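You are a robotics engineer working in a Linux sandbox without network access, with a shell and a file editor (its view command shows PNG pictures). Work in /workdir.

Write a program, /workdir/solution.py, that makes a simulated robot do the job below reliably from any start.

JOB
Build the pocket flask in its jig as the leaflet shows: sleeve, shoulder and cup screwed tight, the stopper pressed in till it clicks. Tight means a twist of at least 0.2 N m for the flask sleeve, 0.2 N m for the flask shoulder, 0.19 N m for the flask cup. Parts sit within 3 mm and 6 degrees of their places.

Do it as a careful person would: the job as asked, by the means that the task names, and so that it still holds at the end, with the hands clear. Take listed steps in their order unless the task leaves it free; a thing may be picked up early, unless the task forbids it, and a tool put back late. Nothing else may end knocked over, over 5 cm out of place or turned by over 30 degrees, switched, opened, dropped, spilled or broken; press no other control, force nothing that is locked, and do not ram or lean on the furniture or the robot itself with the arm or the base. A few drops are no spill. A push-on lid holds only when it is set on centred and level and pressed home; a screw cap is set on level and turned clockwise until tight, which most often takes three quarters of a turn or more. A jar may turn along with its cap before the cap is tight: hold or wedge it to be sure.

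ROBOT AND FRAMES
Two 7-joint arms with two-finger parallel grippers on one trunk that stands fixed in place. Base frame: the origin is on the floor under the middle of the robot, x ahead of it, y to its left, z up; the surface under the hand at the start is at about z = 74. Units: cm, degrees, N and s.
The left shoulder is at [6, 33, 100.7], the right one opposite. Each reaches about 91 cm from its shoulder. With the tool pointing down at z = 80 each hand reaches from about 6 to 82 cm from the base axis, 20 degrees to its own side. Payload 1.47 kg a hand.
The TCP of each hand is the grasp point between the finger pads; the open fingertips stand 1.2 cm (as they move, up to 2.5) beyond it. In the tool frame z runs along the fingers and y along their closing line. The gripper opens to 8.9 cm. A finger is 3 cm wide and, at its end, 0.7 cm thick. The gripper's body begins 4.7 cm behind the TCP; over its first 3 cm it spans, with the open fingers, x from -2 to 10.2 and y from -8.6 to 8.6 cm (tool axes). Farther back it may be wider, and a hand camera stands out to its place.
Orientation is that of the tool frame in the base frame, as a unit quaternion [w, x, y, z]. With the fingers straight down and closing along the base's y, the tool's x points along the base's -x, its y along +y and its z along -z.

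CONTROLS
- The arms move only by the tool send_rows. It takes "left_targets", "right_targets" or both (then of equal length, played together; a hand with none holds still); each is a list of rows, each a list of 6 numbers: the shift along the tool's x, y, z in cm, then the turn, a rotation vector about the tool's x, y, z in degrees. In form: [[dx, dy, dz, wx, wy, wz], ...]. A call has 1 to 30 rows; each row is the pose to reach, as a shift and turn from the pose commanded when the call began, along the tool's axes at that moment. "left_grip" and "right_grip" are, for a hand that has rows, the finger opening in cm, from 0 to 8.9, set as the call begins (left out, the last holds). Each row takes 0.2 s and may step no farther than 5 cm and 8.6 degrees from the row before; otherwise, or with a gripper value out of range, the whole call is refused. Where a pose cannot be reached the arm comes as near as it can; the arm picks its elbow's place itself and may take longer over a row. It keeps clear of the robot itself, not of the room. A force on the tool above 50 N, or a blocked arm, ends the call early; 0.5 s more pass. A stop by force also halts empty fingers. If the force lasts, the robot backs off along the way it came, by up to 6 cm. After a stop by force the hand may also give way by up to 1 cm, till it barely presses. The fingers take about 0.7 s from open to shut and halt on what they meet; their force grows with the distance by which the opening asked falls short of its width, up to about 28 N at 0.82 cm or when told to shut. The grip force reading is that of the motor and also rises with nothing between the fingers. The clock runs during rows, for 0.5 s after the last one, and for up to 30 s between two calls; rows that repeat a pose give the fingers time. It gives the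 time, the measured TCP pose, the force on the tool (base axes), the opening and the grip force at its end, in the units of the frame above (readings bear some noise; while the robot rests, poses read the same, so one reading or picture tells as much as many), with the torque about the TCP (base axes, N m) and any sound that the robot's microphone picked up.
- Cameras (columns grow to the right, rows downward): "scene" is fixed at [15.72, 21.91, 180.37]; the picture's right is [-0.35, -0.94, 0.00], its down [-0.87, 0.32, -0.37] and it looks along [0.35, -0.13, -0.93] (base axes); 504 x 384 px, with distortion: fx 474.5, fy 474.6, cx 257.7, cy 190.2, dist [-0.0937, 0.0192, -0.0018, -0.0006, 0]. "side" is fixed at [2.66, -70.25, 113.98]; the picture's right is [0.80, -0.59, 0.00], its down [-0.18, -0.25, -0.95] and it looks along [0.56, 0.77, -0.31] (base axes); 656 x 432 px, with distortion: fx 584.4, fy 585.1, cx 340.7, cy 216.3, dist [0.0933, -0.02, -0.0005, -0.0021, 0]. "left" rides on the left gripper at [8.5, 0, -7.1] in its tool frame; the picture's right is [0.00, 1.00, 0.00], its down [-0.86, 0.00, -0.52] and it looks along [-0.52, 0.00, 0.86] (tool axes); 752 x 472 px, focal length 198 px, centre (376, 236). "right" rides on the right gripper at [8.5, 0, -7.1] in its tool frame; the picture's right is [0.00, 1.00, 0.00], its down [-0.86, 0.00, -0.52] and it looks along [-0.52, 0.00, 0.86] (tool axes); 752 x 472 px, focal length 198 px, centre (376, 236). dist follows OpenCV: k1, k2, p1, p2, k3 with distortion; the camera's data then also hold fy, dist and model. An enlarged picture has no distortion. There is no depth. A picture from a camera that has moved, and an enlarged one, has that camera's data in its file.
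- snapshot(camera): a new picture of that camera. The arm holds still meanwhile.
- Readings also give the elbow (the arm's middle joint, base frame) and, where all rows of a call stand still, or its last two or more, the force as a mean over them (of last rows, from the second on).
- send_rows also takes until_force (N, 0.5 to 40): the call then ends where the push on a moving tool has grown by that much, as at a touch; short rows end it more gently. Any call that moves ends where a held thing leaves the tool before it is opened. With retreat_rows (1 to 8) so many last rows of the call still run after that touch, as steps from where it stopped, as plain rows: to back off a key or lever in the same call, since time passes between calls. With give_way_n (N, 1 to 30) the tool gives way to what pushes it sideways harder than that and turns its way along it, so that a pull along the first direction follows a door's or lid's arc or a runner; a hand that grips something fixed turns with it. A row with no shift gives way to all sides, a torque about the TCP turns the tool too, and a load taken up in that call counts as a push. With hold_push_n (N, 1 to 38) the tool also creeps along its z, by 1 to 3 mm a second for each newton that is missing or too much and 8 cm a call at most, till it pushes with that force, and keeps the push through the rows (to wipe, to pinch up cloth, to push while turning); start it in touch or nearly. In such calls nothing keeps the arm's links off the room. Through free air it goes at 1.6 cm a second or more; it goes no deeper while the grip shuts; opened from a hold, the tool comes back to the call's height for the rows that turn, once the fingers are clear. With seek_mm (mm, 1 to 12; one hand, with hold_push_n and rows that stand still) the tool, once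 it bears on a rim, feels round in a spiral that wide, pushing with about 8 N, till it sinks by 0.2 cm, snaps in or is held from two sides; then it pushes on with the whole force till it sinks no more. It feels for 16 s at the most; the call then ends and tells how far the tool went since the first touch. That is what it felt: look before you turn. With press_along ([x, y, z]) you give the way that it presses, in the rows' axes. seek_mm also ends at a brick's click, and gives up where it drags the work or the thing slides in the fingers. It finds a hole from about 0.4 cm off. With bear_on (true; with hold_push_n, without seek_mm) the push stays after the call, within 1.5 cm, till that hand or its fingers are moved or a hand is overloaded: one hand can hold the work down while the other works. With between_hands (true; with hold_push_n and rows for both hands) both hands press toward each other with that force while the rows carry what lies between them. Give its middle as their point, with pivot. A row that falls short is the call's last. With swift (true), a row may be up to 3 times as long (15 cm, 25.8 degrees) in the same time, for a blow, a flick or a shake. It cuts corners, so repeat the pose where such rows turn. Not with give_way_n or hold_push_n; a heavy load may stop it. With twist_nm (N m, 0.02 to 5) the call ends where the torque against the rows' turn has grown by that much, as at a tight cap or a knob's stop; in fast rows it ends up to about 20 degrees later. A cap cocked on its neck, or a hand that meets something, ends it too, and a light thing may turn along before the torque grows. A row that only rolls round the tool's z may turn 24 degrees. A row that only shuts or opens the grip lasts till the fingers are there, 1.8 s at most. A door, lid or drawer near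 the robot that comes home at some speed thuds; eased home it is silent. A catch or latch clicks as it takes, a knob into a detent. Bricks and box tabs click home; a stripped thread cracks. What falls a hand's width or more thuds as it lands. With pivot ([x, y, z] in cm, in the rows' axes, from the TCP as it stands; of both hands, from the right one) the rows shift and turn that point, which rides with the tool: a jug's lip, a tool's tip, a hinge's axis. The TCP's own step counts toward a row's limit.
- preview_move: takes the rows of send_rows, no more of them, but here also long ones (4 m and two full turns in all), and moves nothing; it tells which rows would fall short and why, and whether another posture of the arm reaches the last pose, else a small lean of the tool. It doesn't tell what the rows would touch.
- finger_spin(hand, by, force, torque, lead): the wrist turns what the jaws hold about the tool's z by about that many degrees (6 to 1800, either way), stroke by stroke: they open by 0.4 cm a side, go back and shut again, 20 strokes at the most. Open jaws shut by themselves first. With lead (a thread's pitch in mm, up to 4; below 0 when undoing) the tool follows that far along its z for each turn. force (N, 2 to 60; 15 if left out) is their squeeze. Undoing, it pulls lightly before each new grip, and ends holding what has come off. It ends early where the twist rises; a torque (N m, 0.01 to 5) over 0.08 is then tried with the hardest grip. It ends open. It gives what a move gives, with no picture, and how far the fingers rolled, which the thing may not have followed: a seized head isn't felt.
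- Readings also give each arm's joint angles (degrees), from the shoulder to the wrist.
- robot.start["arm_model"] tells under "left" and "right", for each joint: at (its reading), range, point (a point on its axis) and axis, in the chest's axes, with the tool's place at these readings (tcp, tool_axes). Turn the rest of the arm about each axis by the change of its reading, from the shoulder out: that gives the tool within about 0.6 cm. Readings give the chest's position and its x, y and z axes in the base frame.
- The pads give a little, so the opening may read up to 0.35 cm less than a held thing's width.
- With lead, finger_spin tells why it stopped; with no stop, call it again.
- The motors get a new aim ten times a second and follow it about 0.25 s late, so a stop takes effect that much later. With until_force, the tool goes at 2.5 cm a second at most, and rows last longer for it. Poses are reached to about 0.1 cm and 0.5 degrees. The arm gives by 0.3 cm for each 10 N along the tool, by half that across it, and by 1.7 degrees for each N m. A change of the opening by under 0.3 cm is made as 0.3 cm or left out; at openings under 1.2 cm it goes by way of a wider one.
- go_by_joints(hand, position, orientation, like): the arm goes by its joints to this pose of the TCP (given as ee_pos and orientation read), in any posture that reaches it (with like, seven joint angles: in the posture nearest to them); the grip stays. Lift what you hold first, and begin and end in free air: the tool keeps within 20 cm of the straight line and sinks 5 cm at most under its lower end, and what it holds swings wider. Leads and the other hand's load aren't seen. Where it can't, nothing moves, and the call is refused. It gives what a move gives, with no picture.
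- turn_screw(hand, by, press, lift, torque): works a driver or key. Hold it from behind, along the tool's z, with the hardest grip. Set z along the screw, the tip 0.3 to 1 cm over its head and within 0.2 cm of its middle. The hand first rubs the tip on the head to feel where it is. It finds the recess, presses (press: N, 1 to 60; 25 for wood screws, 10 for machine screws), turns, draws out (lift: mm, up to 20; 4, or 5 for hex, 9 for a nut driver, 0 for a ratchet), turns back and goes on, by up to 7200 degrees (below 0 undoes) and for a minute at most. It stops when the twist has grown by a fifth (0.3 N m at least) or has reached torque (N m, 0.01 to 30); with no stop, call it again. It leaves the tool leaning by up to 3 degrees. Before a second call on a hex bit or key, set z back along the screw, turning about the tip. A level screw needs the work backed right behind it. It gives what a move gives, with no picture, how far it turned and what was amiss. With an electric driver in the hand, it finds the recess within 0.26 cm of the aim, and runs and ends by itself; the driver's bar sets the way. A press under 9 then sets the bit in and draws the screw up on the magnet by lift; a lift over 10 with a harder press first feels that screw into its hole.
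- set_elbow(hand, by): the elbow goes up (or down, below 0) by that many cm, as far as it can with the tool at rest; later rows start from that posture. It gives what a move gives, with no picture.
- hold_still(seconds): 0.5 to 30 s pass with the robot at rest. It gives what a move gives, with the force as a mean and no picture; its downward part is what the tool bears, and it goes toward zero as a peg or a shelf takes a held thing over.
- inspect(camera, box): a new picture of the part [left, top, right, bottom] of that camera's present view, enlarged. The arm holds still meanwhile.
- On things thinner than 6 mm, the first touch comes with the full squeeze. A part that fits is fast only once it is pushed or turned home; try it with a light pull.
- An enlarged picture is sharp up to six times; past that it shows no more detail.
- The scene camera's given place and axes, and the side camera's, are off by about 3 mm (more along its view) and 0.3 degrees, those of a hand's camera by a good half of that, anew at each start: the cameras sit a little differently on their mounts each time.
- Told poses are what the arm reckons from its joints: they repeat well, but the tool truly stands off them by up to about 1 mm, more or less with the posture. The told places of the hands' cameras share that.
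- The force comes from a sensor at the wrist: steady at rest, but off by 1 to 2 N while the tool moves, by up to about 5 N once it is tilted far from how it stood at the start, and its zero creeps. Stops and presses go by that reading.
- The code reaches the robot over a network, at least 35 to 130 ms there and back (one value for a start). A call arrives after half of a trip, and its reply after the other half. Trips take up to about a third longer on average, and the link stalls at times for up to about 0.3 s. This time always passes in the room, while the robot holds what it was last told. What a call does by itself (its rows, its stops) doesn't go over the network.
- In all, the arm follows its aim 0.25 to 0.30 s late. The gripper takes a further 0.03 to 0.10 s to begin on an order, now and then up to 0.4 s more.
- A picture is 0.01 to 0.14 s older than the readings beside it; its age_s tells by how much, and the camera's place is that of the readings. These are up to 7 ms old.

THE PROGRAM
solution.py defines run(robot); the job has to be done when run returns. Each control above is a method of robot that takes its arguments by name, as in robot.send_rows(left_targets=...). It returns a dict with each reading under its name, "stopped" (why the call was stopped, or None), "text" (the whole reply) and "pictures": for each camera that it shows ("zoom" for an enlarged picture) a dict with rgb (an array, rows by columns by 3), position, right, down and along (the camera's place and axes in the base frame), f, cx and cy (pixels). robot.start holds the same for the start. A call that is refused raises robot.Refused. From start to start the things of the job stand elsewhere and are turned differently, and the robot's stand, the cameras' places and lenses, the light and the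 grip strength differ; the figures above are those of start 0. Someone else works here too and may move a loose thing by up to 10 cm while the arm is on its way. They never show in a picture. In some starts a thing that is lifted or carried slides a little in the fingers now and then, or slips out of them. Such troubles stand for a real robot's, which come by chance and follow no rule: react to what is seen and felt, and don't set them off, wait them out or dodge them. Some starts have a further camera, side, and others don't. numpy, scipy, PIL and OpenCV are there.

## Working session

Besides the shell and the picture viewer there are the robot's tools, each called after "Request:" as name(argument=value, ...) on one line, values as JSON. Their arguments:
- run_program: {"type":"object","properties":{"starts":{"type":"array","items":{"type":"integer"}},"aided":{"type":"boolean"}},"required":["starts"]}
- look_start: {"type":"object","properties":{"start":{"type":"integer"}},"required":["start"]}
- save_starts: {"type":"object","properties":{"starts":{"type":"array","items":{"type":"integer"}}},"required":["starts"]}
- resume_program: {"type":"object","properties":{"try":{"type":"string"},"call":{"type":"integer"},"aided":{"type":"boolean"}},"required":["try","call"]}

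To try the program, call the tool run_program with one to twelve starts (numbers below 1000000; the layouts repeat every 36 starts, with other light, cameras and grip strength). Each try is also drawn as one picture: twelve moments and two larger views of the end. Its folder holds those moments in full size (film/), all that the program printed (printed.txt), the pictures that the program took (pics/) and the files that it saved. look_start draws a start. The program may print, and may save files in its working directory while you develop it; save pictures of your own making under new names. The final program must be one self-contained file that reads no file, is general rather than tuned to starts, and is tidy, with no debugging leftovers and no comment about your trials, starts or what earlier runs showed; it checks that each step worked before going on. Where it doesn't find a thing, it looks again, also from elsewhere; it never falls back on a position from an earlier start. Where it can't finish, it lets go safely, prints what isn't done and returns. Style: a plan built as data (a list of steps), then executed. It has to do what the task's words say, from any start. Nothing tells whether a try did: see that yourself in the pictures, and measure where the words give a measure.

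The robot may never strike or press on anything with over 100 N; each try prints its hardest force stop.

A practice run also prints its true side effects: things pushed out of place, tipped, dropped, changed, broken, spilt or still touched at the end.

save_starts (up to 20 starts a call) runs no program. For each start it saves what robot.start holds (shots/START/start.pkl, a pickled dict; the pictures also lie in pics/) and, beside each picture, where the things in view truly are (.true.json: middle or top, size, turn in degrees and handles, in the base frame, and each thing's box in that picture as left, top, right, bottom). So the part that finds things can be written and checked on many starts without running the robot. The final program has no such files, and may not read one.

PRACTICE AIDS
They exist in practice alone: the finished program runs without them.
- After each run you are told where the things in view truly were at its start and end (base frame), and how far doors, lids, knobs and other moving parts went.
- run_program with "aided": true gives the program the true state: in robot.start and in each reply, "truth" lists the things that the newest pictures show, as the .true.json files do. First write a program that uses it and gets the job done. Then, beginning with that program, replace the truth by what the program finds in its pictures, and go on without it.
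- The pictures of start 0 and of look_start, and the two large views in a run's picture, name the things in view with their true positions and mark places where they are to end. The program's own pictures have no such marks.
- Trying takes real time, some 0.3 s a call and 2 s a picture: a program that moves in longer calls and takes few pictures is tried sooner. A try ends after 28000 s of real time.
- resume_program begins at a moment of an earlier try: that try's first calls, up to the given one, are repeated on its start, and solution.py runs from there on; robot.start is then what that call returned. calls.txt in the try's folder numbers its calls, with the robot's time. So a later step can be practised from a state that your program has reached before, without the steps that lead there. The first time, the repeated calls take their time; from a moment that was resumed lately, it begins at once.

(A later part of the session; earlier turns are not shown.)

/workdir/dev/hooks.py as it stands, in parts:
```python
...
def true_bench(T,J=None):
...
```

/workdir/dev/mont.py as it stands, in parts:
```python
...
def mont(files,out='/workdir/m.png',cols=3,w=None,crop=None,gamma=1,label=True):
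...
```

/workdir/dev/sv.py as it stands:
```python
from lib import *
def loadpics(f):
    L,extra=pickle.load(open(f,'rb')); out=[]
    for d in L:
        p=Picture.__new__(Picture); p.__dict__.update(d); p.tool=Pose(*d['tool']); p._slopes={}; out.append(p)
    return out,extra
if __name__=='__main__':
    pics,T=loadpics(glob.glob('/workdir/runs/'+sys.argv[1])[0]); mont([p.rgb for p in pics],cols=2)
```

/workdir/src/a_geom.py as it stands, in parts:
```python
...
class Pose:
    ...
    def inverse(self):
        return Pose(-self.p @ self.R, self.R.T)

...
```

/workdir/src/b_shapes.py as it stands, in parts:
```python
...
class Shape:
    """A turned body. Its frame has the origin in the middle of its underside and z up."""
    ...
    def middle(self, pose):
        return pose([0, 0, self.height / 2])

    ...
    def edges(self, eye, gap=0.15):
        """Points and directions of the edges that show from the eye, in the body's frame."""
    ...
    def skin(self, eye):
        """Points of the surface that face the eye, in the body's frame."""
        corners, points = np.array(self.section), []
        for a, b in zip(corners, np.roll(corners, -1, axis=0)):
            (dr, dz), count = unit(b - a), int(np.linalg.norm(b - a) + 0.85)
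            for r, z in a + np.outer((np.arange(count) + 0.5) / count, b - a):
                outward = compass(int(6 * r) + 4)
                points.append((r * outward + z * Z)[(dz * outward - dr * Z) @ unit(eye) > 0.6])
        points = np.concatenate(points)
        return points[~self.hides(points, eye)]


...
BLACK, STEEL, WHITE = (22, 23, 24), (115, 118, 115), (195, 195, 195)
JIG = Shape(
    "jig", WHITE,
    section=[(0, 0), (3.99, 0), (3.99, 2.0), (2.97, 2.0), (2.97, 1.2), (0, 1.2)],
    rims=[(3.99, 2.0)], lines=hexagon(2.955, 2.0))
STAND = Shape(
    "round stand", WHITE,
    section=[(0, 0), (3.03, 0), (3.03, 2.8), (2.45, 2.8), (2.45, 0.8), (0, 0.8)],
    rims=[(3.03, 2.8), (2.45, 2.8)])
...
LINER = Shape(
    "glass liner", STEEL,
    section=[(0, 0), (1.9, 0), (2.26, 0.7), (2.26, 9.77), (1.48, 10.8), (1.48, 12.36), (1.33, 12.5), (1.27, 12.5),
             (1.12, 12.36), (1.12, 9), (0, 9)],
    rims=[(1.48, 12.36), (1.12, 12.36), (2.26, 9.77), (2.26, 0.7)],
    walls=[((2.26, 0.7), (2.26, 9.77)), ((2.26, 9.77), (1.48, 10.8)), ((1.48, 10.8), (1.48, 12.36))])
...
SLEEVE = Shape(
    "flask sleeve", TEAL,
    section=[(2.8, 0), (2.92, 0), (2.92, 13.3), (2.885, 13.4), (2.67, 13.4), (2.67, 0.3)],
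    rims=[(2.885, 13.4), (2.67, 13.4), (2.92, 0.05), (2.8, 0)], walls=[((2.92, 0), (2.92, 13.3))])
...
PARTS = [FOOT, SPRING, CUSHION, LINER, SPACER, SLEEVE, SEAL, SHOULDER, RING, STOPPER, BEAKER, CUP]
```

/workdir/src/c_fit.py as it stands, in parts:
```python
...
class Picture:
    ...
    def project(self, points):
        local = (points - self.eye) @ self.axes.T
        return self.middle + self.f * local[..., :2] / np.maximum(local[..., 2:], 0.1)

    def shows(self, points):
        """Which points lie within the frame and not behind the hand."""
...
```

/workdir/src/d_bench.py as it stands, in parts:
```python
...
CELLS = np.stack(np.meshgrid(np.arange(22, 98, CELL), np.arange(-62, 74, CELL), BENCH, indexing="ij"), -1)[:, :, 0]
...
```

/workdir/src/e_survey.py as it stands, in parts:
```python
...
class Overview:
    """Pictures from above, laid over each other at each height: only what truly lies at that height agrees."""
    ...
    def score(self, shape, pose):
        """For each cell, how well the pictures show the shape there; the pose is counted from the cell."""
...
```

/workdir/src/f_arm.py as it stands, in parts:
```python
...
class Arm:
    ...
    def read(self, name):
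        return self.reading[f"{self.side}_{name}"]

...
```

Request:
run_program(starts=[65,69,57,71,38,60,59,37,48,62], aided=true)

```text
start 65: the program ran to its end; ended at 57 s after 27 calls; force stops 0; side effects: none; picture: runs/018_start65/film.png
truly, at the start (base frame, cm): flask foot middle [60.3, -10.6, 75.6], turned 114.0 degrees; foot spring middle [81.0, -18.2, 74.8], turned -55.0 degrees; liner cushion middle [53.2, 34.4, 75.1], turned -39.0 degrees; slim glass liner middle [58.3, 14.9, 76.3], turned 95.0 degrees; spacer ring middle [66.8, 24.3, 74.6], turned -35.0 degrees; neck seal middle [59.8, 8.9, 74.4], turned -163.0 degrees; carrying ring middle [72.5, -25.6, 76.3], turned -90.0 degrees; inner beaker middle [76.5, -9.2, 75.3], turned -118.0 degrees; flask sleeve middle [48.1, 20.5, 77.0], turned 152.0 degrees; flask shoulder middle [57.9, 1.5, 76.0], turned 112.0 degrees; flask stopper middle [54.6, -31.1, 75.3], turned 30.0 degrees; flask cup middle [46.2, -11.5, 76.0], turned -86.0 degrees; temperature probe middle [47.7, -51.4, 74.7], turned 0.0 degrees; temperature probe middle [51.7, -52.6, 74.7], turned 0.0 degrees; temperature probe middle [55.7, -51.4, 74.7], turned 0.0 degrees
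truly, at the end (base frame, cm): flask foot middle [60.3, -10.6, 75.6], turned 114.0 degrees; foot spring middle [81.0, -18.2, 74.8], turned -55.0 degrees; liner cushion middle [53.2, 34.4, 75.1], turned -39.0 degrees; slim glass liner middle [58.3, 14.9, 76.3], turned 95.0 degrees; spacer ring middle [66.8, 24.3, 74.6], turned -35.0 degrees; neck seal middle [59.8, 8.9, 74.4], turned -163.0 degrees; carrying ring middle [72.5, -25.6, 76.3], turned -90.0 degrees; inner beaker middle [76.5, -9.2, 75.3], turned -118.0 degrees; flask sleeve middle [48.1, 20.5, 77.0], turned 152.0 degrees; flask shoulder middle [57.9, 1.5, 76.0], turned 112.0 degrees; flask stopper middle [54.6, -31.1, 75.3], turned 30.0 degrees; flask cup middle [46.2, -11.5, 76.0], turned -86.0 degrees

start 69: the program ran to its end; ended at 57 s after 27 calls; force stops 0; side effects: none; picture: runs/018_start69/film.png
truly, at the start (base frame, cm): flask foot middle [49.1, 2.3, 75.6], turned 137.0 degrees; foot spring middle [60.1, -21.7, 74.8], turned 169.0 degrees; liner cushion middle [53.0, 13.6, 75.1], turned -149.0 degrees; slim glass liner middle [73.1, 5.6, 76.8], turned -146.0 degrees; spacer ring middle [73.5, 27.1, 74.6], turned 141.0 degrees; neck seal middle [76.4, 6.0, 74.4], turned 124.0 degrees; carrying ring middle [72.5, -25.6, 76.3], turned -90.0 degrees; inner beaker middle [71.0, -10.3, 75.3], turned 52.0 degrees; flask sleeve middle [61.1, 30.1, 76.9], turned 44.0 degrees; flask shoulder middle [61.9, -15.4, 76.0], turned -109.0 degrees; flask stopper middle [57.0, -35.1, 75.3], turned 84.0 degrees; flask cup middle [47.6, -23.2, 76.0], turned -112.0 degrees; temperature probe middle [55.7, -51.4, 74.7], turned 0.0 degrees; temperature probe middle [47.7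, -51.4, 74.7], turned 0.0 degrees; temperature probe middle [51.7, -52.6, 74.7], turned 0.0 degrees; temperature probe middle [63.7, -51.4, 74.7], turned 0.0 degrees
truly, at the end (base frame, cm): flask foot middle [49.1, 2.3, 75.6], turned 137.0 degrees; foot spring middle [60.1, -21.7, 74.8], turned 169.0 degrees; liner cushion middle [53.0, 13.6, 75.1], turned -149.0 degrees; slim glass liner middle [73.1, 5.6, 76.8], turned -146.0 degrees; spacer ring middle [73.5, 27.1, 74.6], turned 141.0 degrees; neck seal middle [76.4, 6.0, 74.4], turned 124.0 degrees; carrying ring middle [72.5, -25.6, 76.3], turned -90.0 degrees; inner beaker middle [71.0, -10.3, 75.3], turned 52.0 degrees; flask sleeve middle [61.1, 30.1, 76.9], turned 44.0 degrees; flask shoulder middle [61.9, -15.4, 76.0], turned -109.0 degrees; flask stopper middle [57.0, -35.1, 75.3], turned 84.0 degrees; flask cup middle [47.6, -23.2, 76.0], turned -112.0 degrees

start 57: the program ran to its end; ended at 52 s after 25 calls; force stops 0; side effects: none; picture: runs/018_start57/film.png
truly, at the start (base frame, cm): flask foot middle [49.0, 14.0, 75.6], turned 109.0 degrees; foot spring middle [58.9, -10.2, 75.6], turned 60.0 degrees; liner cushion middle [39.0, 27.6, 75.1], turned 121.0 degrees; slim glass liner middle [69.4, 18.7, 80.2], turned 134.0 degrees; spacer ring middle [38.4, 11.1, 74.6], turned -27.0 degrees; neck seal middle [61.3, 12.2, 74.4], turned 58.0 degrees; carrying ring middle [62.5, -20.6, 76.3], turned -90.0 degrees; inner beaker middle [44.6, 3.3, 75.3], turned 101.0 degrees; flask sleeve middle [55.9, 26.7, 76.9], turned 35.0 degrees; flask shoulder middle [66.8, -32.7, 76.0], turned -92.0 degrees; flask stopper middle [70.0, -12.8, 75.3], turned 177.0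 degrees; flask cup middle [48.9, -6.2, 76.0], turned -136.0 degrees; test flask middle [64.5, -50.0, 83.9], turned -90.0 degrees; temperature probe middle [53.7, -46.4, 74.7], turned 0.0 degrees; temperature probe middle [45.7, -46.4, 74.7], turned 0.0 degrees; temperature probe middle [49.7, -47.6, 74.7], turned 0.0 degrees
truly, at the end (base frame, cm): flask foot middle [49.0, 14.0, 75.6], turned 109.0 degrees; foot spring middle [58.9, -10.2, 75.6], turned 60.0 degrees; liner cushion middle [39.0, 27.6, 75.1], turned 121.0 degrees; slim glass liner middle [69.4, 18.7, 80.2], turned 134.0 degrees; spacer ring middle [38.4, 11.1, 74.6], turned -27.0 degrees; neck seal middle [61.3, 12.2, 74.4], turned 58.0 degrees; carrying ring middle [62.5, -20.6, 76.3], turned -90.0 degrees; inner beaker middle [44.6, 3.3, 75.3], turned 101.0 degrees; flask sleeve middle [55.9, 26.7, 76.9], turned 35.0 degrees; flask shoulder middle [66.8, -32.7, 76.0], turned -92.0 degrees; flask stopper middle [70.0, -12.8, 75.3], turned 177.0 degrees; flask cup middle [48.9, -6.2, 76.0], turned -136.0 degrees

start 71: the program ran to its end; ended at 58 s after 27 calls; force stops 0; side effects: none; picture: runs/018_start71/film.png
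truly, at the start (base frame, cm): flask foot middle [47.0, 47.0, 75.6], turned 12.0 degrees; foot spring middle [54.0, -12.5, 75.6], turned -160.0 degrees; liner cushion middle [62.6, 4.7, 75.1], turned -18.0 degrees; slim glass liner middle [44.0, -7.9, 80.2], turned 105.0 degrees; spacer ring middle [41.0, 27.5, 74.6], turned 88.0 degrees; neck seal middle [47.2, 11.7, 74.4], turned 110.0 degrees; carrying ring middle [57.5, -20.6, 76.3], turned -90.0 degrees; inner beaker middle [66.8, -13.2, 75.3], turned 143.0 degrees; flask sleeve middle [39.7, 36.6, 76.9], turned -5.0 degrees; flask shoulder middle [38.3, 17.2, 76.0], turned -46.0 degrees; flask stopper middle [53.3, 14.6, 75.3], turned -46.0 degrees; flask cup middle [31.8, -21.6, 76.0], turned -60.0 degrees; leaflet middle [79.3, 16.1, 87.3], turned -88.0 degrees
truly, at the end (base frame, cm): flask foot middle [47.0, 47.0, 75.6], turned 12.0 degrees; foot spring middle [54.0, -12.5, 75.6], turned -160.0 degrees; liner cushion middle [62.6, 4.7, 75.1], turned -18.0 degrees; slim glass liner middle [44.0, -7.9, 80.2], turned 105.0 degrees; spacer ring middle [41.0, 27.5, 74.6], turned 88.0 degrees; neck seal middle [47.2, 11.7, 74.4], turned 110.0 degrees; carrying ring middle [57.5, -20.6, 76.3], turned -90.0 degrees; inner beaker middle [66.8, -13.2, 75.3], turned 143.0 degrees; flask sleeve middle [39.7, 36.6, 76.9], turned -5.0 degrees; flask shoulder middle [38.3, 17.2, 76.0], turned -46.0 degrees; flask stopper middle [53.3, 14.6, 75.3], turned -46.0 degrees; flask cup middle [31.8, -21.6, 76.0], turned -60.0 degrees; leaflet middle [79.3, 16.1, 87.3], turned -88.0 degrees

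start 38: the program ran to its end; ended at 56 s after 26 calls; force stops 0; side effects: none; picture: runs/018_start38/film.png
truly, at the start (base frame, cm): flask foot middle [53.6, 4.6, 75.6], turned -120.0 degrees; foot spring middle [85.6, -33.7, 74.8], turned -165.0 degrees; liner cushion middle [52.4, 15.1, 75.1], turned 102.0 degrees; slim glass liner middle [50.5, -11.6, 80.2], turned 141.0 degrees; spacer ring middle [69.3, 3.7, 74.6], turned -99.0 degrees; neck seal middle [49.6, -16.6, 74.4], turned -168.0 degrees; carrying ring middle [72.5, -30.6, 76.3], turned -90.0 degrees; inner beaker middle [57.9, -18.6, 75.3], turned -9.0 degrees; flask sleeve middle [76.9, 21.1, 76.9], turned -33.0 degrees; flask shoulder middle [70.7, -15.0, 76.0], turned 35.0 degrees; flask stopper middle [51.9, -25.9, 75.3], turned -29.0 degrees; flask cup middle [62.8, -27.7, 76.0], turned 11.0 degrees
truly, at the end (base frame, cm): flask foot middle [53.6, 4.6, 75.6], turned -120.0 degrees; foot spring middle [85.6, -33.7, 74.8], turned -165.0 degrees; liner cushion middle [52.4, 15.1, 75.1], turned 102.0 degrees; slim glass liner middle [50.5, -11.6, 80.2], turned 141.0 degrees; spacer ring middle [69.3, 3.7, 74.6], turned -99.0 degrees; neck seal middle [49.6, -16.6, 74.4], turned -168.0 degrees; carrying ring middle [72.5, -30.6, 76.3], turned -90.0 degrees; inner beaker middle [57.9, -18.6, 75.3], turned -9.0 degrees; flask sleeve middle [76.9, 21.1, 76.9], turned -33.0 degrees; flask shoulder middle [70.7, -15.0, 76.0], turned 35.0 degrees; flask stopper middle [51.9, -25.9, 75.3], turned -29.0 degrees; flask cup middle [62.8, -27.7, 76.0], turned 11.0 degrees

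start 60: the program ran to its end; ended at 58 s after 27 calls; force stops 0; side effects: none; picture: runs/018_start60/film.png
truly, at the start (base frame, cm): flask foot middle [49.8, 32.0, 75.6], turned -49.0 degrees; foot spring middle [64.0, -34.9, 74.8], turned -99.0 degrees; liner cushion middle [47.0, 17.0, 75.1], turned -153.0 degrees; slim glass liner middle [55.9, 17.4, 80.2], turned -135.0 degrees; spacer ring middle [70.3, 2.6, 74.6], turned 97.0 degrees; neck seal middle [57.6, -2.3, 74.4], turned -59.0 degrees; carrying ring middle [72.5, -30.6, 76.3], turned -90.0 degrees; inner beaker middle [75.1, -15.4, 75.3], turned 9.0 degrees; flask sleeve middle [68.8, 29.3, 76.9], turned -119.0 degrees; flask shoulder middle [59.2, -18.4, 76.0], turned 67.0 degrees; flask stopper middle [75.1, -42.2, 75.3], turned 139.0 degrees; flask cup middle [57.0, -36.1, 76.0], turned 85.0 degrees
truly, at the end (base frame, cm): flask foot middle [49.8, 32.0, 75.6], turned -49.0 degrees; foot spring middle [64.0, -34.9, 74.8], turned -99.0 degrees; liner cushion middle [47.0, 17.0, 75.1], turned -153.0 degrees; slim glass liner middle [55.9, 17.4, 80.2], turned -135.0 degrees; spacer ring middle [70.3, 2.6, 74.6], turned 97.0 degrees; neck seal middle [57.6, -2.3, 74.4], turned -59.0 degrees; carrying ring middle [72.5, -30.6, 76.3], turned -90.0 degrees; inner beaker middle [75.1, -15.4, 75.3], turned 9.0 degrees; flask sleeve middle [68.8, 29.3, 76.9], turned -119.0 degrees; flask shoulder middle [59.2, -18.4, 76.0], turned 67.0 degrees; flask stopper middle [75.1, -42.2, 75.3], turned 139.0 degrees; flask cup middle [57.0, -36.1, 76.0], turned 85.0 degrees

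start 59: the program ran to its end; ended at 59 s after 28 calls; force stops 0; side effects: none; picture: runs/018_start59/film.png
truly, at the start (base frame, cm): flask foot middle [59.0, 20.7, 75.6], turned 136.0 degrees; foot spring middle [52.3, -24.4, 74.8], turned 152.0 degrees; liner cushion middle [72.3, 8.8, 75.1], turned -71.0 degrees; slim glass liner middle [73.0, -9.1, 80.2], turned 21.0 degrees; spacer ring middle [55.1, 2.3, 74.6], turned 91.0 degrees; neck seal middle [73.9, -2.7, 74.4], turned -61.0 degrees; carrying ring middle [72.5, -25.6, 76.3], turned -90.0 degrees; inner beaker middle [58.0, -9.7, 75.3], turned 71.0 degrees; flask sleeve middle [72.8, 31.5, 76.9], turned 83.0 degrees; flask shoulder middle [58.0, -39.7, 76.0], turned 158.0 degrees; flask stopper middle [66.0, -11.0, 75.3], turned 6.0 degrees; flask cup middle [86.6, -27.4, 76.0], turned 47.0 degrees; temperature probe middle [47.7, -51.4, 74.7], turned 0.0 degrees
truly, at the end (base frame, cm): flask foot middle [59.0, 20.7, 75.6], turned 136.0 degrees; foot spring middle [52.3, -24.4, 74.8], turned 152.0 degrees; liner cushion middle [72.3, 8.8, 75.1], turned -71.0 degrees; slim glass liner middle [73.0, -9.1, 80.2], turned 21.0 degrees; spacer ring middle [55.1, 2.3, 74.6], turned 91.0 degrees; neck seal middle [73.9, -2.7, 74.4], turned -61.0 degrees; carrying ring middle [72.5, -25.6, 76.3], turned -90.0 degrees; inner beaker middle [58.0, -9.7, 75.3], turned 71.0 degrees; flask sleeve middle [72.8, 31.5, 76.9], turned 83.0 degrees; flask shoulder middle [58.0, -39.7, 76.0], turned 158.0 degrees; flask stopper middle [66.0, -11.0, 75.3], turned 6.0 degrees; flask cup middle [86.6, -27.4, 76.0], turned 47.0 degrees

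start 37: the program ran to its end; ended at 53 s after 25 calls; force stops 0; side effects: none; picture: runs/018_start37/film.png
truly, at the start (base frame, cm): flask foot middle [49.6, -11.4, 75.6], turned -8.0 degrees; foot spring middle [56.1, -28.3, 74.8], turned 163.0 degrees; liner cushion middle [51.7, 20.1, 75.1], turned -35.0 degrees; slim glass liner middle [61.1, 24.2, 80.2], turned -171.0 degrees; spacer ring middle [51.7, 42.7, 74.6], turned 50.0 degrees; neck seal middle [64.7, -3.4, 74.4], turned 57.0 degrees; carrying ring middle [72.5, -20.6, 76.3], turned -90.0 degrees; inner beaker middle [48.1, -28.0, 75.3], turned -140.0 degrees; flask sleeve middle [53.5, 5.2, 76.9], turned -175.0 degrees; flask shoulder middle [75.2, -1.2, 76.0], turned 68.0 degrees; flask stopper middle [77.6, 12.7, 75.3], turned 115.0 degrees; flask cup middle [64.9, -11.9, 76.0], turned 9.0 degrees; test flask middle [74.5, -50.0, 83.9], turned -90.0 degrees; temperature probe middle [63.7, -46.4, 74.7], turned 0.0 degrees; temperature probe middle [55.7, -46.4, 74.7], turned 0.0 degrees; temperature probe middle [59.7, -47.6, 74.7], turned 0.0 degrees
truly, at the end (base frame, cm): flask foot middle [49.6, -11.4, 75.6], turned -8.0 degrees; foot spring middle [56.1, -28.3, 74.8], turned 163.0 degrees; liner cushion middle [51.7, 20.1, 75.1], turned -35.0 degrees; slim glass liner middle [61.1, 24.2, 80.2], turned -171.0 degrees; spacer ring middle [51.7, 42.7, 74.6], turned 50.0 degrees; neck seal middle [64.7, -3.4, 74.4], turned 57.0 degrees; carrying ring middle [72.5, -20.6, 76.3], turned -90.0 degrees; inner beaker middle [48.1, -28.0, 75.3], turned -140.0 degrees; flask sleeve middle [53.5, 5.2, 76.9], turned -175.0 degrees; flask shoulder middle [75.2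, -1.2, 76.0], turned 68.0 degrees; flask stopper middle [77.6, 12.7, 75.3], turned 115.0 degrees; flask cup middle [64.9, -11.9, 76.0], turned 9.0 degrees

start 48: the program ran to its end; ended at 62 s after 28 calls; force stops 0; side effects: none; picture: runs/018_start48/film.png
truly, at the start (base frame, cm): flask foot middle [49.3, 24.8, 75.6], turned 177.0 degrees; foot spring middle [65.2, -2.7, 74.8], turned 47.0 degrees; liner cushion middle [35.1, 33.9, 75.1], turned 112.0 degrees; slim glass liner middle [47.2, -10.0, 80.2], turned -26.0 degrees; spacer ring middle [45.7, 13.3, 74.6], turned 99.0 degrees; neck seal middle [43.8, 6.2, 74.4], turned -174.0 degrees; carrying ring middle [57.5, -20.6, 76.3], turned -90.0 degrees; inner beaker middle [34.4, 1.5, 75.3], turned -16.0 degrees; flask sleeve middle [48.1, 40.7, 76.9], turned 50.0 degrees; flask shoulder middle [34.7, 17.8, 76.0], turned 77.0 degrees; flask stopper middle [43.3, -17.3, 75.3], turned 60.0 degrees; flask cup middle [41.6, -32.2, 76.0], turned 158.0 degrees
truly, at the end (base frame, cm): flask foot middle [49.3, 24.8, 75.6], turned 177.0 degrees; foot spring middle [65.2, -2.7, 74.8], turned 47.0 degrees; liner cushion middle [35.1, 33.9, 75.1], turned 112.0 degrees; slim glass liner middle [47.2, -10.0, 80.2], turned -26.0 degrees; spacer ring middle [45.7, 13.3, 74.6], turned 99.0 degrees; neck seal middle [43.8, 6.2, 74.4], turned -174.0 degrees; carrying ring middle [57.5, -20.6, 76.3], turned -90.0 degrees; inner beaker middle [34.4, 1.5, 75.3], turned -16.0 degrees; flask sleeve middle [48.1, 40.7, 76.9], turned 50.0 degrees; flask shoulder middle [34.7, 17.8, 76.0], turned 77.0 degrees; flask stopper middle [43.3, -17.3, 75.3], turned 60.0 degrees; flask cup middle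 [41.6, -32.2, 76.0], turned 158.0 degrees; leaflet middle [82.6, 3.4, 87.3], turned -94.0 degrees

start 62: the program ran to its end; ended at 52 s after 25 calls; force stops 0; side effects: none; picture: runs/018_start62/film.png
truly, at the start (base frame, cm): flask foot middle [45.3, 19.8, 75.6], turned 108.0 degrees; foot spring middle [59.7, -13.3, 74.8], turned -89.0 degrees; liner cushion middle [70.9, 30.0, 75.1], turned 80.0 degrees; slim glass liner middle [60.0, 13.3, 80.2], turned 74.0 degrees; spacer ring middle [49.0, 39.4, 74.6], turned 100.0 degrees; neck seal middle [60.5, 20.4, 74.4], turned 95.0 degrees; carrying ring middle [67.5, -20.6, 76.3], turned -90.0 degrees; inner beaker middle [63.8, -29.1, 75.3], turned -176.0 degrees; flask sleeve middle [61.2, 35.8, 76.9], turned -123.0 degrees; flask shoulder middle [53.5, -27.7, 76.0], turned -13.0 degrees; flask stopper middle [59.6, -5.5, 75.3], turned -122.0 degrees; flask cup middle [46.0, -3.3, 76.0], turned -112.0 degrees; temperature probe middle [42.7, -46.4, 74.7], turned 0.0 degrees; temperature probe middle [50.7, -46.4, 74.7], turned 0.0 degrees; temperature probe middle [46.7, -47.6, 74.7], turned 0.0 degrees; temperature probe middle [54.7, -47.6, 74.7], turned 0.0 degrees
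truly, at the end (base frame, cm): flask foot middle [45.3, 19.8, 75.6], turned 108.0 degrees; foot spring middle [59.7, -13.3, 74.8], turned -89.0 degrees; liner cushion middle [70.9, 30.0, 75.1], turned 80.0 degrees; slim glass liner middle [60.0, 13.3, 80.2], turned 74.0 degrees; spacer ring middle [49.0, 39.4, 74.6], turned 100.0 degrees; neck seal middle [60.5, 20.4, 74.4], turned 95.0 degrees; carrying ring middle [67.5, -20.6, 76.3], turned -90.0 degrees; inner beaker middle [63.8, -29.1, 75.3], turned -176.0 degrees; flask sleeve middle [61.2, 35.8, 76.9], turned -123.0 degrees; flask shoulder middle [53.5, -27.7, 76.0], turned -13.0 degrees; flask stopper middle [59.6, -5.5, 75.3], turned -122.0 degrees; flask cup middle [46.0, -3.3, 76.0], turned -112.0 degrees
```

```bash
cd /workdir; sed -i 's/int(np.linalg.norm(b - a) + 0.85)/int(np.linalg.norm(b - a) + 0.87)/' src/b_shapes.py; cat > dev/v3.py <<'E'
from sv import *
exec(open('hooks.py').read().split('def tpose')[1].join(['def tpose','']).split('def keep')[0],globals())
R={}; ims=[]
for f in sorted(glob.glob('/workdir/runs/018*/survey0*')+glob.glob('/workdir/runs/016*/survey0*')):
  pics,T=loadpics(f); b=true_bench(T); o=Overview(pics); n=f.split('/')[-2][9:]
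  for S in [JIG,STAND]+PARTS:
    po=b.things[S]; m=S.middle(po)*[1,1,0]+74*Z; rel=Pose(po.p-m,po.R)
    e,c=o.score(S,rel); sc=e*c; d=np.linalg.norm(CELLS-m,axis=-1); near=d<1.0
    D=CELLS-b.things[JIG].p; ok=(D[...,0]>-24)&(D[...,0]<22)&(D[...,1]>-49)&(D[...,1]<54)
    k=np.unravel_index(np.where(near,sc,0).argmax(),sc.shape); k2=np.unravel_index(np.where((d>2.5)&ok,sc,0).argmax(),sc.shape)
    who=min(b.things,key=lambda s:np.linalg.norm((s.middle(b.things[s])-CELLS[k2])[:2]))
    R.setdefault(S.name,[]).append((sc[k],e[k],c[k],np.linalg.norm((CELLS[k]-m)[:2]),sc[k2],n,who.name.split()[-1] if np.linalg.norm((who.middle(b.things[who])-CELLS[k2])[:2])<4 else str((CELLS[k2]-b.things[JIG].p)[:2].round())))
  if n in('65','69'):
    c=b.things[LINER]; c=LINER.middle(c)
    for p in pics:
        if p.shows(c[None])[0] and np.linalg.norm(c-p.eye)<50:
            u,v=p.project(c).astype(int); ims.append(cv2.resize(p.rgb[max(v-55,0):v+55,u-55:u+55],None,fx=3.4,fy=3.4,interpolation=cv2.INTER_CUBIC))
    print(n,T['slim glass liner'])
for n,r in R.items():
    A=np.array([x[:5] for x in r]); print('%-15s'%n,'score',np.percentile(A[:,0],[0,50]).round(2),'e',np.percentile(A[:,1],[0,50]).round(2),'c',np.percentile(A[:,2],[0,50]).round(2),'off %.1f'%A[:,3].max(),'|',' '.join('%s:%.2f/%.2f %s'%(x[5],x[0],x[4],x[6]) for x in sorted(r,key=lambda x:x[0]/x[4])[:4]))
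mont(ims,cols=4)
E
cd dev; python3 v3.py
```

```text
65 {'name': 'slim glass liner', 'centre': [58.3, 14.9, 76.3], 'size': [4.6, 4.6, 12.5], 'yaw': 95.0, 'tilt': 90, 'foot_top_z': [73.1, 79.5]}
69 {'name': 'slim glass liner', 'centre': [73.1, 5.6, 76.8], 'size': [4.6, 4.6, 12.5], 'yaw': -146.0, 'tilt': 84, 'foot_top_z': [73.0, 80.5]}
jig             score [0.41 0.53] e [0.59 0.7 ] c [0.58 0.76] off 0.4 | 62:0.41/0.20 ring 57:0.53/0.21 ring 4:0.55/0.21 ring 71:0.45/0.17 ring
round stand     score [0.31 0.43] e [0.79 0.86] c [0.38 0.51] off 0.5 | 71:0.33/0.27 beaker 62:0.43/0.36 ring 10:0.35/0.28 ring 4:0.44/0.35 ring
flask foot      score [0.26 0.33] e [0.55 0.62] c [0.44 0.5 ] off 0.7 | 38:0.26/0.23 shoulder 57:0.38/0.25 shoulder 16:0.27/0.17 shoulder 71:0.26/0.16 shoulder
foot spring     score [0.17 0.31] e [0.38 0.5 ] c [0.4  0.61] off 0.4 | 65:0.17/0.49 [  6. -16.] 48:0.22/0.49 [  6. -15.] 38:0.29/0.63 [  6. -16.] 10:0.32/0.54 [  6. -16.]
liner cushion   score [0.41 0.53] e [0.7  0.77] c [0.55 0.68] off 0.6 | 38:0.44/0.07 stopper 16:0.41/0.05 stopper 57:0.51/0.06 stopper 62:0.56/0.06 stopper
glass liner     score [0.   0.23] e [0.   0.55] c [0.01 0.43] off 85.0 | 65:0.00/0.13 jig 69:0.00/0.13 jig 10:0.19/0.20 shoulder 7:0.25/0.16 [19.  8.]
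spacer ring     score [0.52 0.74] e [0.77 0.86] c [0.64 0.87] off 0.4 | 37:0.52/0.32 beaker 10:0.57/0.34 stand 71:0.65/0.34 beaker 48:0.66/0.34 beaker
flask sleeve    score [0.   0.46] e [0.   0.61] c [0.   0.71] off 86.5 | 65:0.00/0.03 [-13.  23.] 71:0.40/0.21 sleeve 69:0.50/0.25 sleeve 7:0.49/0.24 sleeve
neck seal       score [0.14 0.57] e [0.24 0.84] c [0.46 0.69] off 0.4 | 69:0.14/0.25 beaker 59:0.39/0.29 beaker 38:0.38/0.27 beaker 62:0.39/0.23 ring
flask shoulder  score [0.21 0.32] e [0.48 0.63] c [0.41 0.52] off 0.5 | 59:0.21/0.20 foot 37:0.25/0.23 foot 4:0.27/0.23 foot 65:0.31/0.25 foot
carrying ring   score [0.47 0.6 ] e [0.74 0.77] c [0.62 0.78] off 0.4 | 71:0.59/0.03 cushion 69:0.55/0.03 [  3. -28.] 10:0.60/0.03 [  4. -28.] 37:0.58/0.03 [  4. -28.]
flask stopper   score [0.19 0.43] e [0.66 0.74] c [0.24 0.58] off 0.4 | 4:0.19/0.07 cushion 65:0.27/0.09 cushion 48:0.34/0.09 cushion 71:0.43/0.12 cushion
inner beaker    score [0.36 0.61] e [0.55 0.68] c [0.66 0.89] off 0.4 | 16:0.36/0.48 ring 62:0.57/0.55 ring 7:0.61/0.57 ring 4:0.63/0.55 ring
flask cup       score [0.22 0.42] e [0.52 0.63] c [0.33 0.64] off 0.4 | 48:0.22/0.11 [-1. 41.] 65:0.33/0.15 [-16.  25.] 60:0.34/0.14 [ 6. 40.] 69:0.38/0.14 [-2. 34.]
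```

View /workdir/m.png

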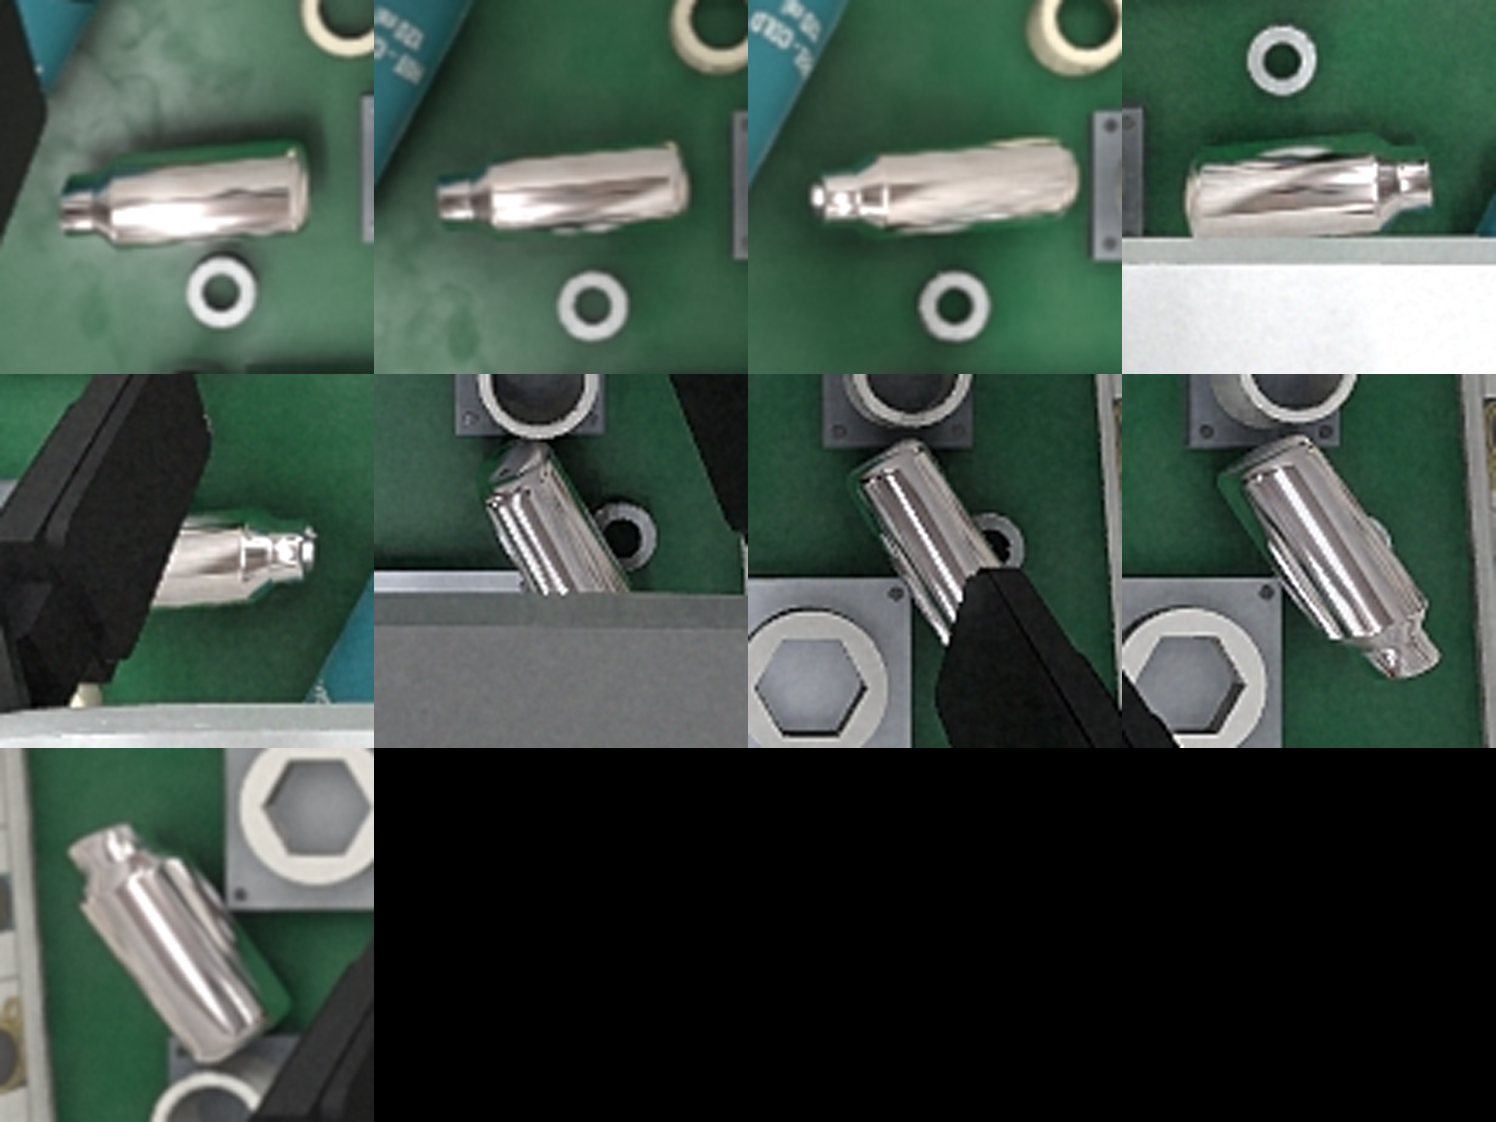

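```bash
cd /workdir/dev; cat > v4.py <<'E'
from sv import *
exec(open('hooks.py').read().split('def tpose')[1].join(['def tpose','']).split('def keep')[0],globals())
pics,T=loadpics(glob.glob('/workdir/runs/018_start65/survey0*')[0]); b=true_bench(T); o=Overview(pics)
for S in (SLEEVE,LINER):
    po=b.things[S]; m=S.middle(po)*[1,1,0]+74*Z; rel=Pose(po.p-m,po.R); eye=rel.inverse(500*Z); P,W=S.edges(eye,.4); print(eye,len(P),len(S.skin(eye)),rel(P).min(0),rel(P).max(0))
    e,c=o.score(S,rel); k=np.unravel_index((e*c).argmax(),e.shape); print(e.max(),c.max(),CELLS[k],m)
for name,off,rs in(('peg',(6,-16),np.arange(.6,1.2,.1)),('boss',(6,-23.55),np.arange(2.0,2.5,.1))):
  tot={}
  for n in(57,71,38,37):
    pics,T=loadpics(glob.glob(f'/workdir/runs/018_start{n}/survey0*')[0]); b=true_bench(T); o=Overview(pics); near=np.linalg.norm(CELLS[...,:2]-b.things[JIG].p[:2]-off,axis=-1)<1.2
    for r in rs:
        for h in np.arange(1.2,4.1,.4):
            S=Shape('x',WHITE,[(0,0),(r,0),(r,h),(0,h)],[(r,h)]); e,c=o.score(S,Pose(np.zeros(3))); k=np.unravel_index((e*c*near).argmax(),e.shape); tot.setdefault((round(r,1),round(h,1)),[]).append(np.r_[(e*c)[k],CELLS[k][:2]-b.things[JIG].p[:2]])
  for key in sorted(tot,key=lambda k:-np.mean(tot[k],0)[0])[:5]: print(name,key,np.mean(tot[key],0))
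E
python3 v4.py
```

```text
[-497.08   -0.      6.7 ] 154 84 [-7.269 -5.699  2.818] [7.242 5.691 5.833]
0.22691709 0.34805894 [53.8 22.4 74. ] [48.1 20.5 74. ]
[-497.74   -0.      6.25] 115 74 [-2.556 -5.726  1.957] [2.733 6.216 4.511]
0.3080343 0.83242446 [40.8 45.  74. ] [58.3 14.9 74. ]
peg (np.float64(0.7), np.float64(1.6)) [  0.626   6.05  -15.55 ]
peg (np.float64(0.8), np.float64(1.6)) [  0.625   6.05  -15.55 ]
peg (np.float64(0.6), np.float64(1.6)) [  0.578   6.05  -15.55 ]
peg (np.float64(0.9), np.float64(1.6)) [  0.575   6.05  -15.55 ]
peg (np.float64(0.8), np.float64(1.2)) [  0.56   6.2  -15.55]
boss (np.float64(2.2), np.float64(2.8)) [  0.656   6.15  -23.5  ]
boss (np.float64(2.3), np.float64(2.8)) [  0.621   6.2   -23.5  ]
boss (np.float64(2.2), np.float64(2.4)) [  0.621   6.3   -23.5  ]
boss (np.float64(2.2), np.float64(3.2)) [  0.612   6.05  -23.45 ]
boss (np.float64(2.1), np.float64(2.8)) [  0.609   6.2   -23.5  ]
```

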